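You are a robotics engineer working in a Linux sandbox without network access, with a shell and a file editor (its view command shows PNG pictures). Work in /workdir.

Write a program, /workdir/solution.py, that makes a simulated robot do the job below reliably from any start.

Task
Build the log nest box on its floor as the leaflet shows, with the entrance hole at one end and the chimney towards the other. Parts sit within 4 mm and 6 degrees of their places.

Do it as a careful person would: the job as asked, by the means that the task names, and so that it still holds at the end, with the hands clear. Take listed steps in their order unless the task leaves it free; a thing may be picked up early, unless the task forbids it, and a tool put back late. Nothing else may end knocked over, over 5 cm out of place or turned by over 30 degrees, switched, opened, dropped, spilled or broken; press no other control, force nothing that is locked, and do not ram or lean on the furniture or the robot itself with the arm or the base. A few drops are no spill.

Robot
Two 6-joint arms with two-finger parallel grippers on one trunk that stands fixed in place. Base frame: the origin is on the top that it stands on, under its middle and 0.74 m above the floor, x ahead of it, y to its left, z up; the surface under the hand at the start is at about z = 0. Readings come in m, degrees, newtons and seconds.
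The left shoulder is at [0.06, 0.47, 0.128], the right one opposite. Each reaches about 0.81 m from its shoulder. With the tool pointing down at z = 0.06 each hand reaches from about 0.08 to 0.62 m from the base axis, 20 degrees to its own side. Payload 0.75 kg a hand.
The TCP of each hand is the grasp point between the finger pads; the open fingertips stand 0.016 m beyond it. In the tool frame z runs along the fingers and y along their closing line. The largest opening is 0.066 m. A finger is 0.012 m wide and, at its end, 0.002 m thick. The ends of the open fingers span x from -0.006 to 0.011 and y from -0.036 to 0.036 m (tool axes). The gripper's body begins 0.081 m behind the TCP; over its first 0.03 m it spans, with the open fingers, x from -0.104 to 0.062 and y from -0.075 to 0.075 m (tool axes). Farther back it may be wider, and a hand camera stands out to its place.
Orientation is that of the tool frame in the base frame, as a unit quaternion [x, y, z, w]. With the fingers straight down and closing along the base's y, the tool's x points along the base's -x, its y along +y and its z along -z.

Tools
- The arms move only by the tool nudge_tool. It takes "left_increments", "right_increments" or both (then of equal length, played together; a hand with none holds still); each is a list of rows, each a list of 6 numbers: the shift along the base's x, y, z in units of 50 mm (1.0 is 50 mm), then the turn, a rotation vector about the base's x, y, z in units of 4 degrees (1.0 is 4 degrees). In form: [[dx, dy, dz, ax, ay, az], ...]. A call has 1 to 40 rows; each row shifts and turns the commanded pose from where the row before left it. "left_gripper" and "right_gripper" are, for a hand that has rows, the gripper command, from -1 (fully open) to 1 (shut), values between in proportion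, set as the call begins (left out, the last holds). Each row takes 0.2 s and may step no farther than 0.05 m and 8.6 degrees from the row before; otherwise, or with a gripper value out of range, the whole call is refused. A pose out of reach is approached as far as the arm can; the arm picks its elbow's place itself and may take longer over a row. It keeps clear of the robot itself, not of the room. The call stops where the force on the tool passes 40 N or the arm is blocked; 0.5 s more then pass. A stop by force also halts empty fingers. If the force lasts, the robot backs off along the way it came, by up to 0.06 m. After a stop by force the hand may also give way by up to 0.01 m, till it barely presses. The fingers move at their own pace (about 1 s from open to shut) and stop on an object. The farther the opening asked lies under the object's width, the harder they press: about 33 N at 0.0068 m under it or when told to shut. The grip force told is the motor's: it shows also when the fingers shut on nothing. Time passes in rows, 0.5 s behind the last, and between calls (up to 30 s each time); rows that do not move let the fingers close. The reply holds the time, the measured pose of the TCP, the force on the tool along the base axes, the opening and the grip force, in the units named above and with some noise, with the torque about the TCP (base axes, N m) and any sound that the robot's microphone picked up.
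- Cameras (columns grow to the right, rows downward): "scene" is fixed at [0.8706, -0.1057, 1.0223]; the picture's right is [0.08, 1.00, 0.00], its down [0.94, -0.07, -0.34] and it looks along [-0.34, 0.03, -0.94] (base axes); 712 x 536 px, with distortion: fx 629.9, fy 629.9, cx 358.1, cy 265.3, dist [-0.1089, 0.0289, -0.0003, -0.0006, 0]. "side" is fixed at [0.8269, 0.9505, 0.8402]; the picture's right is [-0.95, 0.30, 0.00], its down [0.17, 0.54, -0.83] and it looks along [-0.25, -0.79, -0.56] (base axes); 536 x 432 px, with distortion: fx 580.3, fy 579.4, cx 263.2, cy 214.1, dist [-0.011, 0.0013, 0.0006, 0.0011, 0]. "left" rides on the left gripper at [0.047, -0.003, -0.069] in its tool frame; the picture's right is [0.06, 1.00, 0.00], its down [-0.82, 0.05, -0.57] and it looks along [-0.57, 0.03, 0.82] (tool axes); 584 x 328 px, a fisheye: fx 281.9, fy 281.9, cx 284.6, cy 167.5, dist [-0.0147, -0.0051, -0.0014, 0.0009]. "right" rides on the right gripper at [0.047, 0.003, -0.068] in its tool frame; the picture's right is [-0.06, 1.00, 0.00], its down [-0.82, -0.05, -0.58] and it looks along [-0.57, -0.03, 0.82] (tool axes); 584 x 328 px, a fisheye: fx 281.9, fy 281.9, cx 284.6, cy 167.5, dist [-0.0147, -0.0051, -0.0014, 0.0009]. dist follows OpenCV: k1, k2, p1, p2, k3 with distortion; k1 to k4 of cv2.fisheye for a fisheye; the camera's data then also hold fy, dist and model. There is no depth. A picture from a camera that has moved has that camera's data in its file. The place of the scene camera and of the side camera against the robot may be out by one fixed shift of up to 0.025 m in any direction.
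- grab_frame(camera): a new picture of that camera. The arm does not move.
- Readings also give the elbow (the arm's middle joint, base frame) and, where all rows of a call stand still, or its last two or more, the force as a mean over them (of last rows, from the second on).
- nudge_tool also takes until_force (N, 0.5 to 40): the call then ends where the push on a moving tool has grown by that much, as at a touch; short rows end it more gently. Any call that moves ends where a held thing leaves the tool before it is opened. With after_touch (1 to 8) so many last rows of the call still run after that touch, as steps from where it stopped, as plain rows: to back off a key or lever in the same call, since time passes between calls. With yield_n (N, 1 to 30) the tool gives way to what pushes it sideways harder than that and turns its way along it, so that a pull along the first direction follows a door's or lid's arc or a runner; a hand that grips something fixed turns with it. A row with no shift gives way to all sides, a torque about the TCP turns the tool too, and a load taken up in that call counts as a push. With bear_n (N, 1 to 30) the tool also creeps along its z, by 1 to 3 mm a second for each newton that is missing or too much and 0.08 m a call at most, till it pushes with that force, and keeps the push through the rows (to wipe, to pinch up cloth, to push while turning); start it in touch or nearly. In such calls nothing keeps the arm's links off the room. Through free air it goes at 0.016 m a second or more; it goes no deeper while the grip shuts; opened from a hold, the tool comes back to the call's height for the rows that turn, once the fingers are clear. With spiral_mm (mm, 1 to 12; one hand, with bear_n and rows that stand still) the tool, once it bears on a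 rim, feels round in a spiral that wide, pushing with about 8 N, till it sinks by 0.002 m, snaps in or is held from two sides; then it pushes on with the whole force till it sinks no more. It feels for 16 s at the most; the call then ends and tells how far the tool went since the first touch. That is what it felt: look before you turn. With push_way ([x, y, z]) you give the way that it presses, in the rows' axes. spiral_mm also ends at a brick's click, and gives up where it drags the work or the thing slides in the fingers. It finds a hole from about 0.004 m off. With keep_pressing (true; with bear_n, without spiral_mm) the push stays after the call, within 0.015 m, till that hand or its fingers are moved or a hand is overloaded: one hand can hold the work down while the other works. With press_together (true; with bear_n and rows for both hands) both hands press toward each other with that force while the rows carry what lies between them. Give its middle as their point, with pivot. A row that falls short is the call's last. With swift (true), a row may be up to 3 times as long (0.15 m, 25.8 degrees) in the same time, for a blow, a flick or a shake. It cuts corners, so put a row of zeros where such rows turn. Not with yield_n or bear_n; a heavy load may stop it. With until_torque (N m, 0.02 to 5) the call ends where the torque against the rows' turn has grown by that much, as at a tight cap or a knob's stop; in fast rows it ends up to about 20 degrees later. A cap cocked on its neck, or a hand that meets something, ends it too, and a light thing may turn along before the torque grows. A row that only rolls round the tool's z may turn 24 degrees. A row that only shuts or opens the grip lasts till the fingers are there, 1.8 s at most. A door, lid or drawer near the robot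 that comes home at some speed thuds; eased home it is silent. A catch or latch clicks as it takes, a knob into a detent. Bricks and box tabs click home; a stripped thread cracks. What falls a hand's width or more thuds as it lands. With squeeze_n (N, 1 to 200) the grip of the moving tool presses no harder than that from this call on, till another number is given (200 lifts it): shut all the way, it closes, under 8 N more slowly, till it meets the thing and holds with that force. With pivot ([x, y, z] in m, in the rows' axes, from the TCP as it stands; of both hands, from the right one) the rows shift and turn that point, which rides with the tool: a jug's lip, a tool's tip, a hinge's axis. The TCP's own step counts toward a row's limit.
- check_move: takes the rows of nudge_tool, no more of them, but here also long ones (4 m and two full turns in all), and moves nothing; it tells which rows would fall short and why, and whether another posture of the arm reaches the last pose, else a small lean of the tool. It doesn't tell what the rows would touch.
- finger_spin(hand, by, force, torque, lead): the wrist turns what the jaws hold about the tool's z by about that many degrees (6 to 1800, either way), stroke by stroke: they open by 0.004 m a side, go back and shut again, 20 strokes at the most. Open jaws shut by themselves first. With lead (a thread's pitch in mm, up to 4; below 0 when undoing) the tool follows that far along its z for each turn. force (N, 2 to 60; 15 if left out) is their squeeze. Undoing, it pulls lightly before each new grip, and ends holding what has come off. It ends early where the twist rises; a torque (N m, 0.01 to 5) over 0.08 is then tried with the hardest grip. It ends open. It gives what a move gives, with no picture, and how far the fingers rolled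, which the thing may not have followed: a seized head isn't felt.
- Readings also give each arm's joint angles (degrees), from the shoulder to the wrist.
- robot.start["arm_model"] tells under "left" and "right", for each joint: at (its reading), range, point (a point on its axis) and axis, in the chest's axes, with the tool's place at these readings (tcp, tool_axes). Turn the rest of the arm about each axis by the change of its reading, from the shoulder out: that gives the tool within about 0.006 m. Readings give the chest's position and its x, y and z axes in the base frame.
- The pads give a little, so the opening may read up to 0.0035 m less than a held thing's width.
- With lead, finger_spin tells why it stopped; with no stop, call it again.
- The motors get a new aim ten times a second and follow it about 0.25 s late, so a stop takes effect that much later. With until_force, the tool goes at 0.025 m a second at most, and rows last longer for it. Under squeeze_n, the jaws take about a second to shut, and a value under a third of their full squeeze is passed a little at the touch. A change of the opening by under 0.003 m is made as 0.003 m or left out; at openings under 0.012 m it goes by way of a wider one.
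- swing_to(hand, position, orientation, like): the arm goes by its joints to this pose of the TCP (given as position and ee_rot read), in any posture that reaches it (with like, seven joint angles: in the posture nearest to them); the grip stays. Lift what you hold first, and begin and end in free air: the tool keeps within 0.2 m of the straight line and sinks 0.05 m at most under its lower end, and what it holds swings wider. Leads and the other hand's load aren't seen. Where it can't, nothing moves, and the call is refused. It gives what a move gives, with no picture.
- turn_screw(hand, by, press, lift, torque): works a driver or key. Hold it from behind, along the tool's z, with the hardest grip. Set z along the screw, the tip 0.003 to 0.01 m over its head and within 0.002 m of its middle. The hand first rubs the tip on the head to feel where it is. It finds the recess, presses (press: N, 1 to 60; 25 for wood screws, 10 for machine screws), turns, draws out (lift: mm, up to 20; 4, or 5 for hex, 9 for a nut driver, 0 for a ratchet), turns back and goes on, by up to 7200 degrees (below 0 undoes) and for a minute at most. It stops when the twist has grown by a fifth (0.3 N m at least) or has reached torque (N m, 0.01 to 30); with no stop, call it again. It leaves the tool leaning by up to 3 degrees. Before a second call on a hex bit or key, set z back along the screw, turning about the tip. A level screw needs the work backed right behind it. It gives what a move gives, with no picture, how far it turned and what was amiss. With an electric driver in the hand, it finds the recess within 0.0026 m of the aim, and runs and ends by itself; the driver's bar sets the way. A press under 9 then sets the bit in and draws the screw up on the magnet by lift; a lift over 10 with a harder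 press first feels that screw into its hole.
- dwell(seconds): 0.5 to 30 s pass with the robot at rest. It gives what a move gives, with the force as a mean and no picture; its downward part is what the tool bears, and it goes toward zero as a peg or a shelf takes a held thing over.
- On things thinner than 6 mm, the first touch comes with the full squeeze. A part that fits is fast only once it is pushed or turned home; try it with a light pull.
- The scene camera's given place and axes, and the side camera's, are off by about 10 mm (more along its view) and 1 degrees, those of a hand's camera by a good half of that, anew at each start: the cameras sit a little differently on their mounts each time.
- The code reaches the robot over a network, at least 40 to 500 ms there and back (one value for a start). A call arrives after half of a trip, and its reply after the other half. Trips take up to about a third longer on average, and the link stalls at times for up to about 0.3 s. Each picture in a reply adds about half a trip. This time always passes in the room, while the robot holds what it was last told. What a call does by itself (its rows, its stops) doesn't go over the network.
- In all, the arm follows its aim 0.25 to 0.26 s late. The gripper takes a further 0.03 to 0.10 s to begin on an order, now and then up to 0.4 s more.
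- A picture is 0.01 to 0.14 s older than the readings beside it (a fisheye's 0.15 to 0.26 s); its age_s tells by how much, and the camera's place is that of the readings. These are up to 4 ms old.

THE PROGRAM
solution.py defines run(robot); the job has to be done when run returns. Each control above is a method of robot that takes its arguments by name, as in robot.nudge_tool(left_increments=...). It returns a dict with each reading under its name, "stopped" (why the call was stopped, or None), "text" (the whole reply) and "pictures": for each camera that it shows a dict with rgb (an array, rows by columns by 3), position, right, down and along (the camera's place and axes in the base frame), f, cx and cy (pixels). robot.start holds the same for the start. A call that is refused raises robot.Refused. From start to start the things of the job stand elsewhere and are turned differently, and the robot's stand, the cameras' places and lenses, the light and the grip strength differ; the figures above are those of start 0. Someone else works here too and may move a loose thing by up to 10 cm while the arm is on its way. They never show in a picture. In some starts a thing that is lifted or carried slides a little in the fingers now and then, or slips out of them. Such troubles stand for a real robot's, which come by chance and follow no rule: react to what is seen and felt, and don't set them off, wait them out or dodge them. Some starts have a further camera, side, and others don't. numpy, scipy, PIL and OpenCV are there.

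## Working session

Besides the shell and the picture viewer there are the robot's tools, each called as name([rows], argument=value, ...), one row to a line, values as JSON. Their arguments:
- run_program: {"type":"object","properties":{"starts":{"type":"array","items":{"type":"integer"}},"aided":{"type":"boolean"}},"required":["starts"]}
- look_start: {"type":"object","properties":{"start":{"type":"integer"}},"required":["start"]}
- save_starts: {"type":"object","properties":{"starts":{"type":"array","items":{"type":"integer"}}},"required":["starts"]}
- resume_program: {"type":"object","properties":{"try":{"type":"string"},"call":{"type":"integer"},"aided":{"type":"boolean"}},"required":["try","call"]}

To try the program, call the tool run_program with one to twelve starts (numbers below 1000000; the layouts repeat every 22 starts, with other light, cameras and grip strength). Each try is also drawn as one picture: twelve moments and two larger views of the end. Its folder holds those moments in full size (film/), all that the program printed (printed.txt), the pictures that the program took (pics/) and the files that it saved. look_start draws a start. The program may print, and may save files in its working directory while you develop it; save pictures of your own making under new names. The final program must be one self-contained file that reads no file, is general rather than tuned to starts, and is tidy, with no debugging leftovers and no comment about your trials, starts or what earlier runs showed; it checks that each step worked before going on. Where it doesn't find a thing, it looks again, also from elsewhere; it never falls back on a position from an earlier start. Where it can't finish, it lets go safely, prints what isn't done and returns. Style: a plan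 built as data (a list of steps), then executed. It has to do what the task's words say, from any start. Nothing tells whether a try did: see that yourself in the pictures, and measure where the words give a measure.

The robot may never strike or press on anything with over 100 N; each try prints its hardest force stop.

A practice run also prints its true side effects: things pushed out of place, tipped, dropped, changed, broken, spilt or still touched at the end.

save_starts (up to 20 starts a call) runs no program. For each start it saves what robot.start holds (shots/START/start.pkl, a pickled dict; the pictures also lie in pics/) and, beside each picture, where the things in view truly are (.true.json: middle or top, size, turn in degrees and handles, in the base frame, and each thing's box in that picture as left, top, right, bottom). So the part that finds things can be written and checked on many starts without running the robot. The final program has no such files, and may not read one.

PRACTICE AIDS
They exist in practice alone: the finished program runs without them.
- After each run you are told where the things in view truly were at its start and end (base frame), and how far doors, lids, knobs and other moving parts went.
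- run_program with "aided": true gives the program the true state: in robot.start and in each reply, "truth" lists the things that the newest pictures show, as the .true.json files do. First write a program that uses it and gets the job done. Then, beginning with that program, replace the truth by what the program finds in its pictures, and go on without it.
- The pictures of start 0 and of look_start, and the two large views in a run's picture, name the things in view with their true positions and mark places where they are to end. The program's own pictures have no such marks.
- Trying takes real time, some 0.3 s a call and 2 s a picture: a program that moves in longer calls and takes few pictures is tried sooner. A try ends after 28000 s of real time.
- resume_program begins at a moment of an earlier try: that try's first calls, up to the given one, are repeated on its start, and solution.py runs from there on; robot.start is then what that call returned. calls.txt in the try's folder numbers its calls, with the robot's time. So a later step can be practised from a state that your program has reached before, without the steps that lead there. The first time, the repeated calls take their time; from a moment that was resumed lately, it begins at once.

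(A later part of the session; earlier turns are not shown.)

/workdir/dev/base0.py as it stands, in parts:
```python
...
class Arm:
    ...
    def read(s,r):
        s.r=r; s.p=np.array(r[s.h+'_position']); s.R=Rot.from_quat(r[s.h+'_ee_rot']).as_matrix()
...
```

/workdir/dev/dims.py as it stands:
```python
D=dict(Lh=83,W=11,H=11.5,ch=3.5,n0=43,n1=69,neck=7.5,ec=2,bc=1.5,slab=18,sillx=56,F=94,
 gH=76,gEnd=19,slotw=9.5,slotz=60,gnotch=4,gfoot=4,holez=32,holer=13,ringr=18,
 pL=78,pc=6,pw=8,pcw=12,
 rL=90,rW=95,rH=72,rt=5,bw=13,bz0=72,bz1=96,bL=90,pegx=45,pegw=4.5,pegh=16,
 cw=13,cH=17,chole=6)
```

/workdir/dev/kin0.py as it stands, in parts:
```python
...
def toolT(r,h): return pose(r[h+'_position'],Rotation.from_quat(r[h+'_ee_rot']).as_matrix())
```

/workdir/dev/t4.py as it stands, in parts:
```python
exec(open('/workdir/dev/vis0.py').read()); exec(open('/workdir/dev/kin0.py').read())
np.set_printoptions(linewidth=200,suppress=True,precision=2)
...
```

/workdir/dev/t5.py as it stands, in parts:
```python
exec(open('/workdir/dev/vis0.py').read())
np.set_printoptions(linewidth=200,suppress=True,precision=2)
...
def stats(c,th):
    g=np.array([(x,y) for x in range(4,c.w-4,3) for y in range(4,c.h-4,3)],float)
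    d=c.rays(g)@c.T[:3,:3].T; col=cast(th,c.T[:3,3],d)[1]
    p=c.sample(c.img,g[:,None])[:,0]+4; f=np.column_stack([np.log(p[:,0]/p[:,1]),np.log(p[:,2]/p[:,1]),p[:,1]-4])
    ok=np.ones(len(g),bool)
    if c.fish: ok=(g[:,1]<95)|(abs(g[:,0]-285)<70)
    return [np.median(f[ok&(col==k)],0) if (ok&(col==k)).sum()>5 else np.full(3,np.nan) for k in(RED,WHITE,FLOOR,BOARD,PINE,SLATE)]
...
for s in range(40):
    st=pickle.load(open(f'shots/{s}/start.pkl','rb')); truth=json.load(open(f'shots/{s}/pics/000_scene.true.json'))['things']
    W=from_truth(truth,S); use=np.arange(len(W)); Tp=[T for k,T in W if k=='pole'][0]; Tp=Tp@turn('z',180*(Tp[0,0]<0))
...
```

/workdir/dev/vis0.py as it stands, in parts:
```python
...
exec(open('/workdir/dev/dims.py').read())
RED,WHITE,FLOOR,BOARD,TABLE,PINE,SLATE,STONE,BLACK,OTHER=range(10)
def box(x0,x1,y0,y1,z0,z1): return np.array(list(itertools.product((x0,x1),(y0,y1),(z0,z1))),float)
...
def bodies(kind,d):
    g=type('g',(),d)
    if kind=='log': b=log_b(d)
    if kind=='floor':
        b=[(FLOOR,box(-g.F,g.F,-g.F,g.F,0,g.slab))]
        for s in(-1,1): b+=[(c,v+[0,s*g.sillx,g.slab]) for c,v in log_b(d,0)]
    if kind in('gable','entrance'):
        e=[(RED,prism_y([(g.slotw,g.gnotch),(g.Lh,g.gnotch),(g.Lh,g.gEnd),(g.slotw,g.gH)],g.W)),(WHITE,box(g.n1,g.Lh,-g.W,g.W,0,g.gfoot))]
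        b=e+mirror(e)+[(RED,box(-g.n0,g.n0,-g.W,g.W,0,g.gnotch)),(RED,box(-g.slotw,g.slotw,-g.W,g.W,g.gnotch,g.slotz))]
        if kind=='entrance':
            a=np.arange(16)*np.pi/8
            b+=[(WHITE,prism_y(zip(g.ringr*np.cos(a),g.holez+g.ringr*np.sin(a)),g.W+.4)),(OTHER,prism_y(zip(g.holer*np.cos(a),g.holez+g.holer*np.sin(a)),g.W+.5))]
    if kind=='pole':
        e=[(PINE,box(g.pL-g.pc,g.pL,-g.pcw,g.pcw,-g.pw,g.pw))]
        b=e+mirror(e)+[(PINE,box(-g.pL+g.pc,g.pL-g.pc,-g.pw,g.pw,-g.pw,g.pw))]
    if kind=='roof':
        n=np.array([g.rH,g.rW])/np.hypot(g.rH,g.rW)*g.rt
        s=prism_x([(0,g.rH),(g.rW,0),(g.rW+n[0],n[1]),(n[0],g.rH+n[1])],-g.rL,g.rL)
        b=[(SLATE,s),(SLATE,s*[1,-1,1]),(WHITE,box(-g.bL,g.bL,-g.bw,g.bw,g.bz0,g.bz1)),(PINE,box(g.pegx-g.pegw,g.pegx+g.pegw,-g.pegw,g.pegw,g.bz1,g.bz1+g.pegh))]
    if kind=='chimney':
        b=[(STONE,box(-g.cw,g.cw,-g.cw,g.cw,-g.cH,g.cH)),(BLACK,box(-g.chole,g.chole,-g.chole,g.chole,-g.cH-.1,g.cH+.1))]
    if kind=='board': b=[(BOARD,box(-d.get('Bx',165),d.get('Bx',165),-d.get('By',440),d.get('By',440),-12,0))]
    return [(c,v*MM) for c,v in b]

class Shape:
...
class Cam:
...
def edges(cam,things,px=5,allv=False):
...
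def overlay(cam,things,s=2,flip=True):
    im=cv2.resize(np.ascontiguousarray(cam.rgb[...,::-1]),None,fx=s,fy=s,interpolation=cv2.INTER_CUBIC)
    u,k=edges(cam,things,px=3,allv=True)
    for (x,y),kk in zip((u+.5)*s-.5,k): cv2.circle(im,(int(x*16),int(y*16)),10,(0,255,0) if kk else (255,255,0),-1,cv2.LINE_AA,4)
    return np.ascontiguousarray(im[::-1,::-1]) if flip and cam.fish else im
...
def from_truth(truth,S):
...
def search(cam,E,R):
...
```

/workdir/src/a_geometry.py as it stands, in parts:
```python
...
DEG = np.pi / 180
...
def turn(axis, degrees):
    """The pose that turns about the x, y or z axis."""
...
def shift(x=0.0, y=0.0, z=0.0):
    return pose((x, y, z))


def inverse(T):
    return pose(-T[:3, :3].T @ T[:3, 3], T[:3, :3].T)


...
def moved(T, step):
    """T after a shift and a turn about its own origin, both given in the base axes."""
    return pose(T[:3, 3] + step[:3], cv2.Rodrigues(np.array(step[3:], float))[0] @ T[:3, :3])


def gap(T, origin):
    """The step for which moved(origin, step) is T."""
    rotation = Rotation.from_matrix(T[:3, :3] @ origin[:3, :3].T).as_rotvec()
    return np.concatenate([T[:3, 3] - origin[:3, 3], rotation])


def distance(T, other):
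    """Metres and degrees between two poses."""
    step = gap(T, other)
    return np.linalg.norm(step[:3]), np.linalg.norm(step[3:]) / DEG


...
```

```bash
cd /workdir; sed -i 's/p=c.sample(c.img,g\[:,None\])\[:,0\]+4/p=c.img[g[:,1].astype(int),g[:,0].astype(int)]+4/' dev/t5.py; python3 dev/t5.py
```

```text
0 793 0.57 [-1.  9.  3.] [-1.7 -1.6 -0.1] [ 0.68 -0.05 68.  ] [ -0.02  -0.01 219.  ] [ 0.18 -0.13 73.  ]
1 504 0.37 [-19.  -8.  -8.] [-0.2  0.3 -0.2] [ 0.69 -0.06 70.5 ] [  0.02  -0.02 236.  ] [ 0.22 -0.15 77.  ]
2 741 0.4 [11. 11.  1.] [-0.1 -0.4 -0.1] [ 0.72 -0.06 56.  ] [  0.    -0.02 198.  ] [ 0.21 -0.14 61.  ]
3 541 0.35 [  2.  -2. -23.] [ 0.5 -0.4  1. ] [ 0.74 -0.09 75.  ] [  0.04  -0.04 240.  ] [ 0.26 -0.17 79.  ]
4 569 0.48 [-9.  2. -7.] [-0.1 -0.5  0.6] [ 0.73 -0.12 81.  ] [  0.02  -0.04 246.  ] [ 0.25 -0.19 84.  ]
5 743 0.49 [7. 2. 3.] [-0.1 -0.4 -0.2] [ 0.68 -0.1  87.  ] [  0.    -0.01 250.  ] [ 0.21 -0.18 92.  ]
6 606 0.34 [ 4. -5. -4.] [-0.1  0.1  0.5] [ 0.72 -0.09 71.  ] [  0.02  -0.03 220.  ] [ 0.23 -0.17 72.  ]
7 684 0.43 [ -6.   5. -31.] [-0.5 -0.   0.8] [ 0.77 -0.16 63.  ] [  0.05  -0.09 209.  ] [ 0.27 -0.24 67.  ]
8 633 0.42 [ 14.  13. -19.] [-0.   0.2  0.4] [ 0.76 -0.13 64.  ] [  0.06  -0.04 192.  ] [ 0.28 -0.21 69.  ]
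9 622 0.43 [  2.  -6. -14.] [ 0.8 -0.4 -1. ] [ 0.68 -0.05 82.  ] [  0.  -0. 253.] [ 0.19 -0.13 84.  ]
10 551 0.31 [-0. -5.  8.] [-0.6  0.1  0.2] [ 0.72 -0.08 59.  ] [  0.04  -0.04 189.  ] [ 0.23 -0.16 70.  ]
11 710 0.42 [-7.  7.  1.] [-0.8 -0.8 -0.4] [  0.63  -0.03 108.  ] [  0.   0. 255.] [  0.16  -0.1  117.  ]
12 688 0.46 [  9. -12.  -2.] [-0.9  0.4  0.8] [ 0.77 -0.15 74.  ] [  0.04  -0.05 228.  ] [ 0.29 -0.23 82.  ]
13 621 0.35 [-21.  -8. -22.] [ 0.5  1.2 -0.2] [ 0.73 -0.11 75.  ] [  0.01  -0.03 229.  ] [ 0.25 -0.19 80.  ]
14 591 0.43 [-20.   7.  -6.] [-0.2 -0.4  0. ] [  0.68  -0.1  108.  ] [  0.  -0. 255.] [  0.21  -0.17 112.  ]
15 562 0.42 [ -1.  11. -12.] [-1.6  0.1 -0.9] [ 0.72 -0.13 80.  ] [  0.02  -0.04 234.  ] [ 0.25 -0.21 84.  ]
16 489 0.46 [-11.  -5.  -5.] [ 0.9 -0.1 -0.2] [ 0.8  -0.16 55.  ] [  0.08  -0.08 193.  ] [ 0.32 -0.24 58.  ]
17 513 0.44 [-20. -10.   2.] [ 0.5 -0.8  0.1] [ 0.69 -0.08 83.  ] [  0.01  -0.02 244.  ] [ 0.21 -0.15 85.  ]
18 638 0.34 [-10.  -6.  -9.] [-0.2 -1.4  0.6] [ 0.71 -0.15 90.  ] [  0.    -0.02 253.  ] [ 0.24 -0.22 95.  ]
19 644 0.43 [16. -4.  3.] [-0.7  0.1 -0.2] [ 0.78 -0.17 71.  ] [  0.06  -0.08 225.  ] [ 0.3  -0.25 79.  ]
20 606 0.35 [ -1.   5. -22.] [0.9 0.8 0.4] [ 0.77 -0.17 78.  ] [  0.02  -0.08 250.  ] [ 0.3  -0.25 86.  ]
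21 686 0.54 [-25.  -4.   8.] [-0.9 -1.4  0.1] [ 0.72 -0.15 74.  ] [  0.02  -0.07 227.  ] [ 0.23 -0.23 79.  ]
22 516 0.35 [  0.  11. -10.] [0.7 0.4 0.5] [ 0.77 -0.23 74.  ] [  0.09  -0.17 184.  ] [ 0.3  -0.31 84.  ]
23 771 0.51 [-13.  -7.   2.] [ 0.5 -1.3  0.2] [ 0.73 -0.12 83.  ] [  0.02  -0.03 234.  ] [ 0.25 -0.2  89.  ]
24 633 0.35 [ -8. -16.   4.] [0.4 0.1 0.3] [ 0.76 -0.14 68.  ] [  0.06  -0.07 226.  ] [ 0.28 -0.22 73.  ]
25 674 0.42 [-0. -4. -8.] [ 0.1 -0.2  0.2] [ 0.76 -0.18 78.  ] [  0.04  -0.09 243.  ] [ 0.28 -0.26 80.  ]
26 662 0.54 [-6. -3.  5.] [1.  0.8 0.1] [ 0.71 -0.06 81.  ] [  0.  -0. 254.] [ 0.23 -0.13 88.  ]
27 748 0.44 [-10. -17.  -3.] [-0.2 -0.5  0.4] [ 0.7 -0.1 94. ] [  0.01  -0.04 252.  ] [ 0.23 -0.18 98.  ]
28 749 0.51 [-17. -10. -15.] [0.1 0.  0.2] [ 0.73 -0.12 74.  ] [  0.02  -0.05 238.  ] [ 0.24 -0.2  80.  ]
29 625 0.38 [ -3.  11. -12.] [0.9 0.4 1.2] [ 0.74 -0.1  65.  ] [  0.03  -0.05 226.  ] [ 0.24 -0.18 71.  ]
30 610 0.33 [ 12.  -6. -12.] [-0.2  1.   1.1] [ 0.72 -0.11 77.  ] [  0.02  -0.03 229.  ] [ 0.23 -0.19 81.  ]
31 535 0.3 [-5. -8. -6.] [-0.5 -0.7  0.2] [ 0.69 -0.1  81.  ] [  0.    -0.02 231.  ] [ 0.21 -0.18 82.  ]
32 574 0.29 [ 9. -4. -6.] [-0.5  0.  -0.7] [ 0.7  -0.12 65.  ] [  0.03  -0.07 209.  ] [ 0.22 -0.2  78.  ]
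33 638 0.41 [19. -7.  7.] [-0.2  0.7 -0.3] [ 0.72 -0.14 71.  ] [  0.01  -0.06 241.  ] [ 0.23 -0.22 81.  ]
34 655 0.41 [-15. -17.  -5.] [ 0.2  0.6 -0.1] [ 0.69 -0.1  91.  ] [  0.  -0. 255.] [ 0.21 -0.17 97.  ]
35 730 0.47 [-12.  17. -17.] [-1.1 -0.7  0.3] [ 0.81 -0.12 70.  ] [  0.07  -0.05 234.  ] [ 0.32 -0.2  77.  ]
36 762 0.5 [ -2. -10. -36.] [-1.  -0.3 -0.1] [ 0.71 -0.11 82.  ] [  0.02  -0.03 238.  ] [ 0.24 -0.19 86.  ]
37 791 0.51 [-36.  -1.  -8.] [-0.6 -0.8  0.2] [ 0.64 -0.07 81.  ] [ -0.05   0.   248.  ] [ 0.15 -0.15 90.  ]
38 729 0.51 [16. 11. -7.] [-0.2 -0.8  0.6] [ 0.75 -0.16 84.  ] [  0.    -0.04 254.  ] [ 0.28 -0.24 91.  ]
39 476 0.31 [-15. -14. -18.] [-0.3 -0.3 -0.7] [ 0.68 -0.15 69.  ] [ -0.01  -0.06 207.  ] [ 0.2  -0.23 72.  ]
151
RED [ 0.64  0.72  0.81 -0.19 -0.11 -0.03 56.   74.   95.  ] rel board [0.46 0.48 0.52 0.07 0.08 0.08] [0.76 0.92 1.05]
WHITE [ -0.03   0.03   0.09  -0.12  -0.05   0.01 167.5  222.   255.  ] rel board [-0.28 -0.21 -0.16  0.1   0.14  0.2 ] [2.12 2.77 3.25]
FLOOR [  0.06   0.15   0.23  -0.25  -0.17  -0.07  99.5  124.   159.  ] rel board [-0.1  -0.09 -0.08  0.    0.03  0.04] [1.37 1.56 1.79]
BOARD [  0.16   0.24   0.33  -0.27  -0.19  -0.1   58.    81.   107.  ] rel board [0. 0. 0. 0. 0. 0.] [1. 1. 1.]
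PINE [  0.     0.19   0.32  -0.42  -0.32  -0.19  88.94 190.   254.  ] rel board [-0.25 -0.06  0.04 -0.2  -0.13 -0.01] [1.1  2.4  2.95]
SLATE [ -0.07   0.01   0.1   -0.05   0.01   0.1   61.94  79.   103.06] rel board [-0.24 -0.23 -0.21  0.19  0.21  0.23] [0.86 0.98 1.19]
```

```bash
cd /workdir; python3 - <<'E'
import re
s=open('dev/vis0.py').read()
s=s.replace("RED,WHITE,FLOOR,BOARD,TABLE,PINE,SLATE,STONE,BLACK,OTHER=range(10)","RED,WHITE,FLOOR,BOARD,TABLE,PINE,SLATE,STONE,BLACK,OTHER,FINGER=range(11)")
s=re.sub(r"COL=np.array.*\n","COL=np.array([[.8,-.1,.17,.1],[.03,-.05,.06,.07],[.15,-.17,.06,.07],[.24,-.19,.07,.07],[-.25,-.2,.1,.1],[.2,-.38,.11,.15],[.01,.03,.06,.08],[.03,-.05,.06,.07],[0,0,.15,.15],[0,0,9,9],[.03,-.03,.1,.1]])\n",s)
s=re.sub(r"LUM=np.array.*\n","LUM=np.array([[20,120],[120,255],[60,200],[40,140],[70,220],[90,255],[30,120],[55,220],[0,70],[0,255],[15,95]])\n",s)
s=s.replace("    if kind=='board':","""    if kind in('fa','fb'):
        sg=1 if kind=='fa' else -1
        w=np.array([(g.tn,0,g.tz),(g.tf,0,g.tz),(g.tn,g.tt,g.tz),(g.tf,g.tt,g.tz),(g.nx,g.ny,-50),(g.ox,g.oy,-50),(g.fx,g.fy,-50),(g.fx,g.oy,-50)])
        a=np.arange(12)*np.pi/6
        bump=np.array([(g.bx+g.br*np.cos(t),y,g.bz+g.br*np.sin(t)) for t in a for y in(g.by0,g.by1)])
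        b=[(FINGER,v*[1,sg,1]) for v in(w,bump,box(-20,g.kx,g.by0,g.by1,-90,-50))]
    if kind=='board':""")
open('dev/vis0.py','w').write(s)
E
cat >> dev/dims.py <<'E'
D.update(tn=8,tf=-2,tz=18,tt=1.5,nx=21,ny=6,ox=21,oy=23,fx=-18,fy=5,bx=22,bz=-50,br=8,by0=6,by1=24,kx=19,Bx=165,By=440,rW=98,rH=74,bz0=74,bz1=100,rL=88,bL=88)
E
cat > dev/ba.py <<'E'
exec(open('/workdir/dev/vis0.py').read()); exec(open('/workdir/dev/kin0.py').read())
np.set_printoptions(linewidth=200,suppress=True,precision=2)
import os
KINDS='log floor gable entrance pole roof chimney board fa fb'.split()
def build(D): return {k:Shape(bodies(k,D)) for k in KINDS}
def verts(k,D): return np.vstack([v for c,v in bodies(k,D)])
class V: pass
def things(v,S,worlds,mounts):
    th=[(S[k],T) for k,T in worlds[v.run]]
    if v.c.fish:
        T=v.c.T@inverse(mounts[v.key]); th+=[(S['fa'],T@shift(y=v.w/2)),(S['fb'],T@shift(y=-v.w/2))]
    return th
def ba(views,D,worlds,mounts,nominal,free,Rs,fingers_only=False):
    for R in Rs:
        S=build(D); dV={k:np.array([(verts(k,{**D,p:D[p]+.01})-verts(k,D))/.01 for p in free]) for k in KINDS}
        cols={}; n=len(free)
        for run,W in worlds.items():
            for i,(k,T) in enumerate(W):
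                if k in('roof','chimney','board','gable') and not fingers_only: cols[run,i]=n; n+=3
        for k in mounts: cols[k]=n; n+=6
        H=np.zeros((n,n)); b=np.zeros(n); back=[]; res=[]
        for v in views:
            th=things(v,S,worlds,mounts); kinds=[k for k,T in worlds[v.run]]+['fa','fb']; nw=len(worlds[v.run])
            E=edges(v.c,th); fin=E['W']>=nw
            if fingers_only: E['a'][E['a']!=FINGER]=OTHER; E['b'][E['b']!=FINGER]=OTHER
            r,ok,w=search(v.c,E,R)
            if fingers_only: ok&=fin
            J=np.zeros((len(r),n)); Jc=-np.hstack([E['g'],np.cross(E['P']-v.c.T[:3,3],E['g'])]); Jc[fin]=0
            for i,(sh,T) in enumerate(th):
                m=E['W']==i; I=E['I'][m]; d=dV[kinds[i]]; dP=d[:,sh.i[I]]*(1-sh.t[I])+d[:,sh.j[I]]*sh.t[I]
                J[m,:len(free)]=(dP*(E['g'][m]@T[:3,:3])).sum(2).T
                if (v.run,i) in cols: c=cols[v.run,i]; J[m,c:c+2]=E['g'][m,:2]; J[m,c+2]=np.cross(E['P'][m]-T[:3,3],E['g'][m])[:,2]
                if i>=nw: c=cols[v.key]; g=E['g'][m]@T[:3,:3]; J[m,c:c+6]=-np.hstack([g,np.cross((E['P'][m]-v.c.T[:3,3])@T[:3,:3],g)])
            J,Jc,r,w=J[ok],Jc[ok],r[ok],w[ok]/(1+(r[ok]/max(R/3,.6))**2); res.append(r)
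            A=np.linalg.inv(Jc.T@(Jc*w[:,None])+np.diag([1e5]*3+[1e3]*3)); B=Jc.T@(J*w[:,None]); bc=Jc.T@(w*r)
            H+=J.T@(J*w[:,None])-B.T@A@B; b+=J.T@(w*r)-B.T@A@bc; back.append((A,B,bc))
        H[np.arange(n),np.arange(n)]+=[.5]*len(free)+[1e3]*(n-len(free))
        for k in mounts:
            c=cols[k]; L=np.diag(1/np.array([.003]*3+[.5*DEG]*3)**2)*4; H[c:c+6,c:c+6]+=L; b[c:c+6]-=L@gap(mounts[k],nominal[k[1]])
        x=np.linalg.solve(H,b)
        for i,p in enumerate(free): D[p]+=x[i]
        for k,c in cols.items():
            if k in mounts: mounts[k]=moved(mounts[k],x[c:c+6])
            else: kk,T=worlds[k[0]][k[1]]; worlds[k[0]][k[1]]=(kk,moved(T,np.array([x[c],x[c+1],0,0,0,x[c+2]])))
        for v,(A,B,bc) in zip(views,back): v.c.T=moved(v.c.T,A@(bc-B@x))
        r=np.concatenate(res); print(R,len(r),np.median(abs(r)).round(3),flush=True)
    print({p:round(float(D[p]),1) for p in free})
def world_of(s,S):
    truth=json.load(open(f'shots/{s}/pics/000_scene.true.json'))['things']
    W=from_truth(truth,S); Tp=[T for k,T in W if k=='pole'][0]; Tp=Tp@turn('z',180*(Tp[0,0]<0))
    return W+[('board',Tp@shift(.075,-.192,-.008)),('roof',Tp@shift(0,.143,-.008)@turn('z',180))]
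E
cat > dev/t6.py <<'E'
exec(open('/workdir/dev/ba.py').read())
S=build(D); views=[]; worlds={}; mounts={}; nominal={}
def add(run,h,p,w):
    v=V(); v.run=run; v.key=(run,h); v.c=Cam(p); v.w=w; views.append(v); mounts.setdefault(v.key,nominal[h].copy()); return v
for s in range(40):
    st=pickle.load(open(f'shots/{s}/start.pkl','rb')); worlds[s]=[]
    for h in('left','right'):
        M=inverse(toolT(st,h))@Cam(st['pictures'][h]).T0; nominal.setdefault(h,M)
        if distance(M,nominal[h])[0]>.0004: print(s,h,gap(M,nominal[h])[:3]*1e3)
        add(s,h,st['pictures'][h],.066)
for s in (2,7,10,13,21,22):
    st,LOG=pickle.load(open(f'runs/005_start{s}/log.pkl','rb'))
    for h in('left','right'):
        for e in [e for e in LOG if h in e.get('pics',{})][:10]: add(s,h,e['pics'][h],e['r'][h+'_width'])
free='tn tf tz tt nx ny ox oy fx fy bx bz br by0 by1 kx'.split()
ba(views,D,worlds,mounts,nominal,free,(20,16,12,9,6,4,3,2,2),True)
G=np.array([gap(M,nominal[k[1]]) for k,M in mounts.items()])*([1e3]*3+[1/DEG]*3); print(G.mean(0),G.std(0),abs(G).max(0)); print(G[:16])
S=build(D); pickle.dump((D,mounts,nominal),open('dev/fing.pkl','wb'))
cv2.imwrite('v/a.png',np.vstack([np.hstack([overlay(views[k].c,things(views[k],S,worlds,mounts),1.6) for k in r]) for r in((0,1),(90,91),(112,113))]))
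E
python3 dev/t6.py
```

```text
1 left [ 1.07 -0.53  0.88]
1 right [-1.02  1.1  -0.25]
2 left [ 0.69 -0.51  0.2 ]
2 right [-1.47  0.19 -0.13]
3 left [-0.11 -0.37  0.41]
3 right [-0.41  1.42 -0.34]
4 left [ 0.12 -0.32  0.41]
4 right [-1.33  0.37 -0.26]
5 left [-0.08 -0.4   0.01]
5 right [ 0.17  0.67 -0.23]
6 left [ 0.29 -0.44  0.2 ]
6 right [-0.8   1.06 -0.43]
7 left [ 0.09 -0.43  0.1 ]
7 right [-1.14  0.24 -0.52]
8 left [-0.07 -0.33  0.29]
8 right [-0.59 -0.4  -0.21]
9 left [-0.05 -0.57  0.21]
9 right [-0.28  1.1  -0.3 ]
10 left [ 0.3  -0.44  0.1 ]
10 right [-1.34  0.87 -0.05]
11 left [ 0.32 -0.24  0.12]
11 right [-1.44  0.02  0.17]
12 left [-0.11 -0.1   0.4 ]
12 right [ 0.2   0.86 -0.11]
13 right [-1.27  0.96  0.25]
14 left [ 0.32 -0.31  0.11]
14 right [-1.6   0.25 -0.03]
15 left [-0.01 -0.43  0.2 ]
15 right [-0.34 -0.43 -0.16]
16 right [-1.12 -0.33 -0.12]
17 right [-0.19  1.07 -0.32]
18 left [ 0.26 -0.22  0.41]
18 right [-1.54  0.65 -0.13]
19 left [ 0.23 -0.21  0.29]
19 right [ 0.2   1.36 -0.32]
20 left [-0.15 -0.68  0.41]
20 right [-1.27 -0.08 -0.31]
21 left [ 0.4  -0.54  0.1 ]
21 right [-0.74  1.56 -0.23]
22 left [ 0.29 -0.25  0.31]
22 right [ 0.09 -0.41  0.54]
23 left [-0.01 -0.67  0.1 ]
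23 right [-1.04  1.73 -0.15]
24 left [ 0.19 -0.31  0.4 ]
24 right [-0.9   1.42 -0.45]
26 left [ 0.26 -0.45  0.21]
26 right [-1.17  1.5   0.26]
27 right [ 0.3   1.   -0.02]
28 left [-0.05 -0.6   0.2 ]
28 right [-1.12  1.48 -0.33]
29 left [ 0.19 -0.34  0.3 ]
29 right [-1.24 -0.48  0.08]
30 right [0.2  0.54 0.08]
31 right [-1.28  1.11  0.04]
32 left [ 0.2  -0.34  0.1 ]
33 left [-0.21  0.09  0.4 ]
34 left [-0.01 -0.63  0.2 ]
34 right [-1.37  1.13 -0.23]
35 right [-0.15 -0.5  -0.41]
36 left [ 0.19 -0.5   0.29]
36 right [ 0.12  0.6  -0.11]
37 left [ 0.09 -0.6   0.09]
37 right [-1.36  1.2  -0.44]
38 right [ 0.34 -0.29  0.2 ]
39 right [-0.71  1.36 -0.03]
20 45130 6.933
16 43304 3.691
12 41270 2.3
9 40604 3.289
6 38846 1.615
4 37290 1.079
3 35392 0.829
2 33105 0.635
2 33180 0.56
{'tn': 8.1, 'tf': 0.7, 'tz': 19.6, 'tt': -0.5, 'nx': 21.0, 'ny': 6.0, 'ox': 20.4, 'oy': 34.2, 'fx': -25.4, 'fy': 7.0, 'bx': 17.4, 'bz': -49.4, 'br': 10.3, 'by0': 11.4, 'by1': 29.2, 'kx': 15.8}
[ 0.01  1.02  0.31 -0.1   0.01  0.08] [3.31 2.63 5.86 0.35 0.67 0.48] [ 8.45  6.9  22.1   1.25  4.7   1.57]
[[ 4.11  1.07 -1.33  0.2   0.85  0.28]
 [-0.16 -0.35 -1.86 -0.11 -0.05  0.09]
 [-4.88  1.92  4.06 -0.4  -0.19 -0.02]
 [-4.99  0.27  1.46  0.23  0.08 -0.46]
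 [ 1.38 -3.72 -5.67 -0.18  0.22  0.61]
 [ 1.01  3.66 -2.4  -0.02 -0.83  0.44]
 [ 3.45 -0.17  3.53 -0.39  0.14  0.44]
 [-4.94  0.92  6.28  0.2  -0.03 -0.13]
 [-0.49 -1.38 -1.26 -0.07  0.26 -0.01]
 [ 0.13  1.92  1.21  0.21  0.16 -0.44]
 [ 0.35  1.46 -0.75 -0.35  0.    0.03]
 [-6.23  2.17  9.86  0.13 -0.07  0.03]
 [-6.03  1.56 11.17 -0.31 -0.1   0.1 ]
 [-2.55  3.59  3.7  -0.34 -0.4   0.43]
 [-2.82  1.62  1.41 -0.43  0.84  0.04]
 [ 4.66  2.13 -2.9   0.42 -0.01 -0.11]]
```

View /workdir/v/a.png

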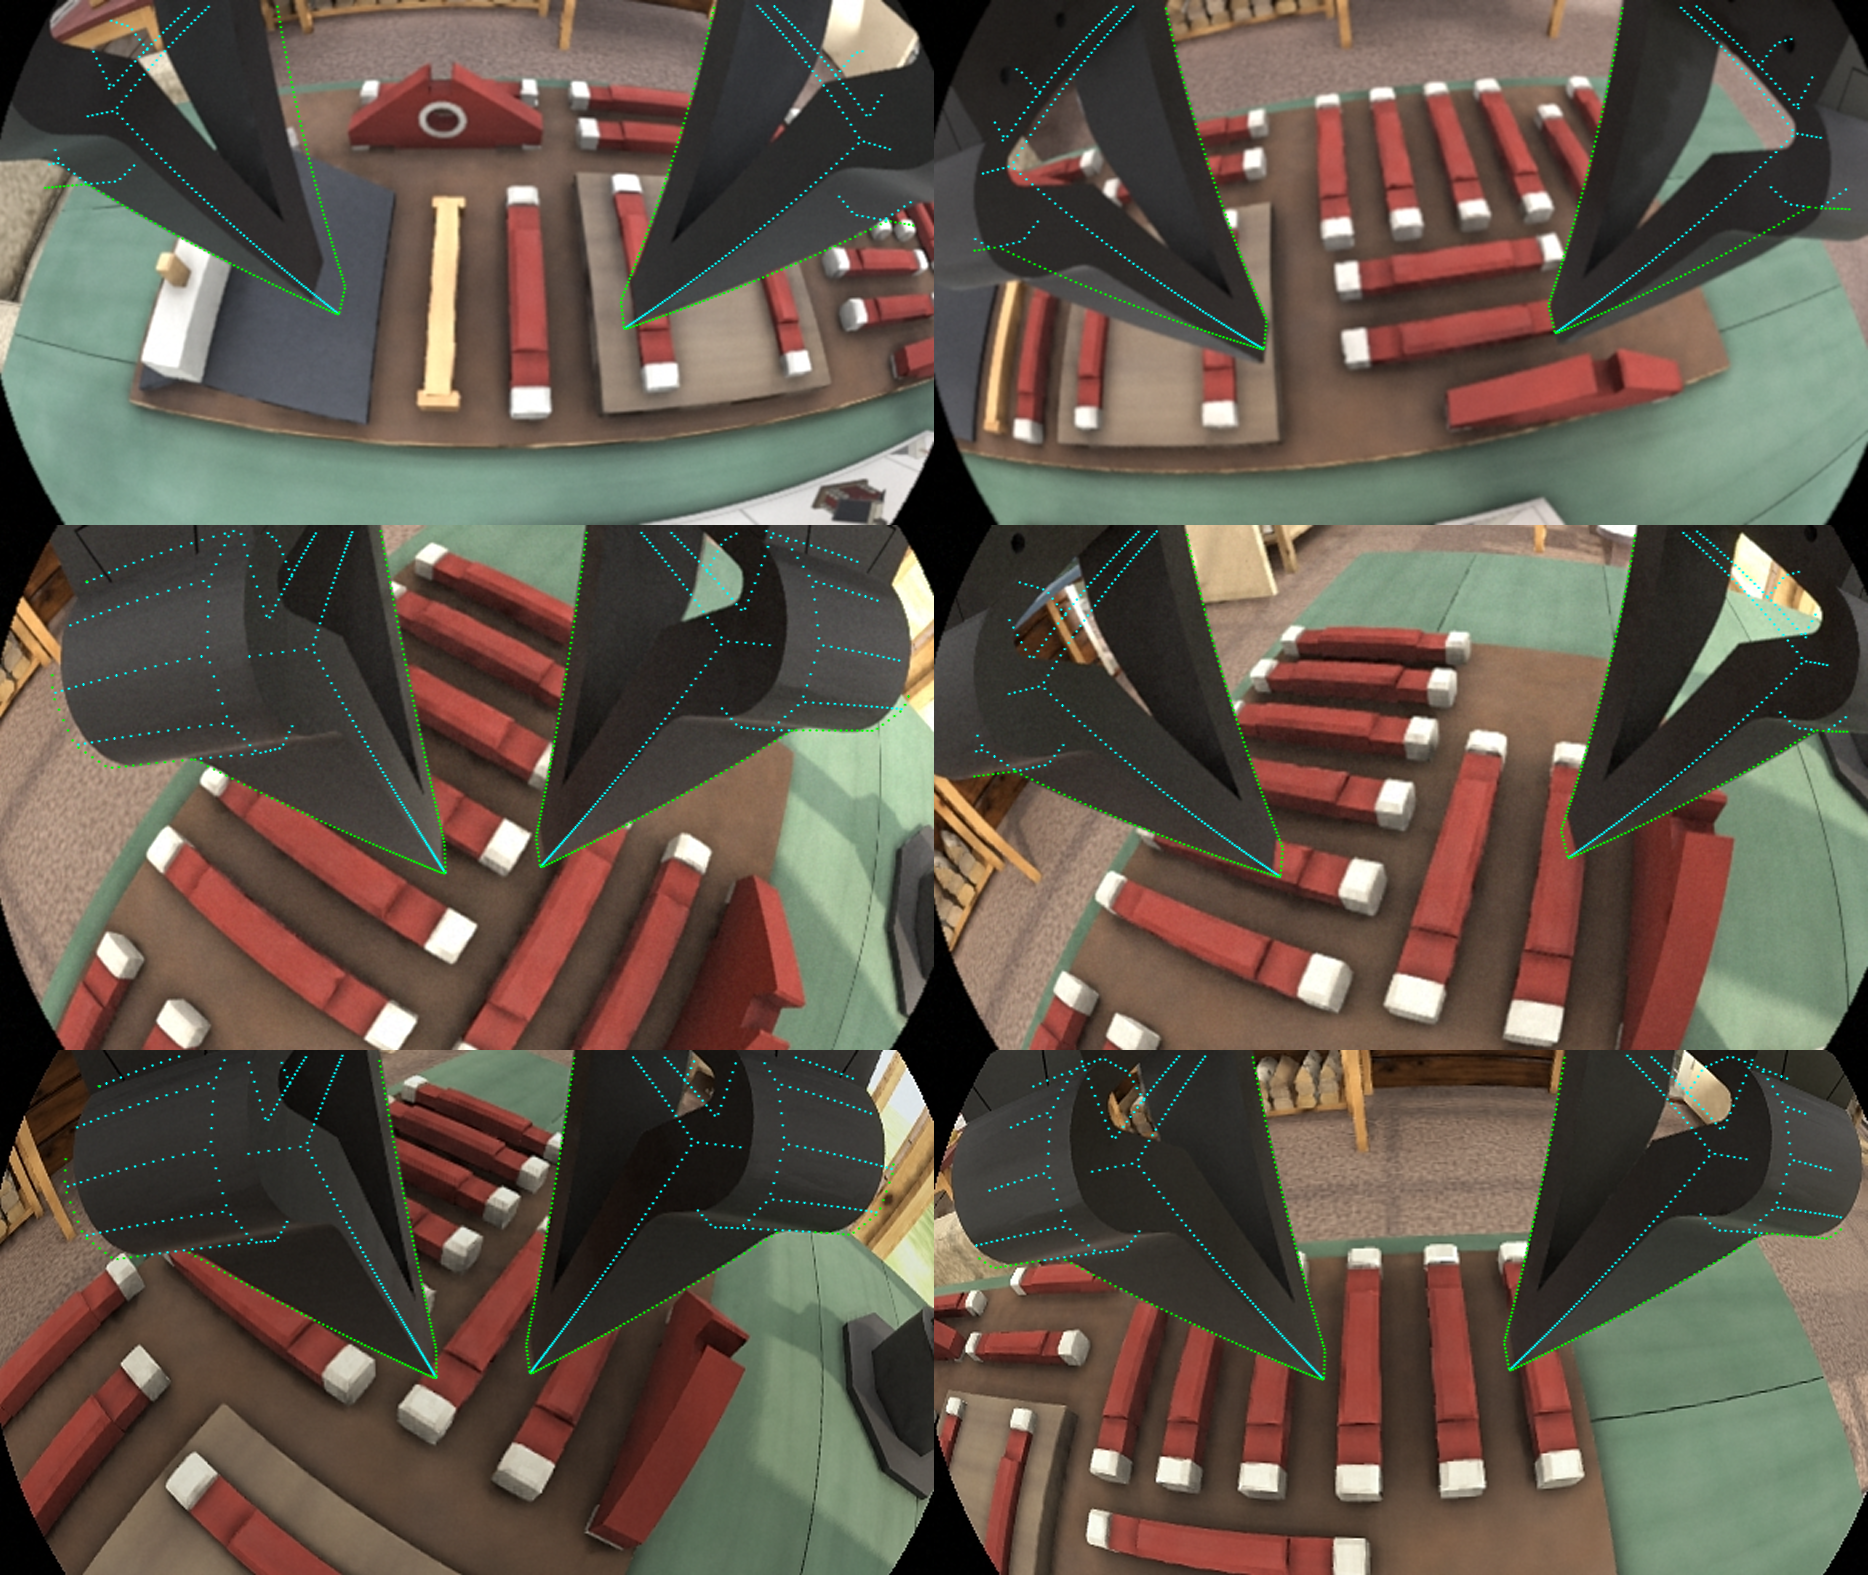

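```bash
cd /workdir; ls; ls dev src runs; wc -l dev/*.py src/*.py
```

```text
dev
pics
runs
shots
solution.py
src
start0
v
dev:
ba.py
base0.py
base1.py
cams0.pkl
dims.py
fing.pkl
kin0.py
mont.py
show.py
startcams.pkl
t1.py
t2.py
t3.py
t4.py
t5.py
t6.py
up.py
vis0.py

runs:
003_start0
004_start0
005_start10
005_start13
005_start2
005_start21
005_start22
005_start7
006_start7

src:
a_geometry.py
   51 dev/ba.py
   28 dev/base0.py
   25 dev/base1.py
    6 dev/dims.py
   21 dev/kin0.py
    7 dev/mont.py
    9 dev/show.py
   11 dev/t1.py
   15 dev/t2.py
   25 dev/t3.py
   11 dev/t4.py
   26 dev/t5.py
   19 dev/t6.py
    4 dev/up.py
  199 dev/vis0.py
   70 src/a_geometry.py
  527 total
```

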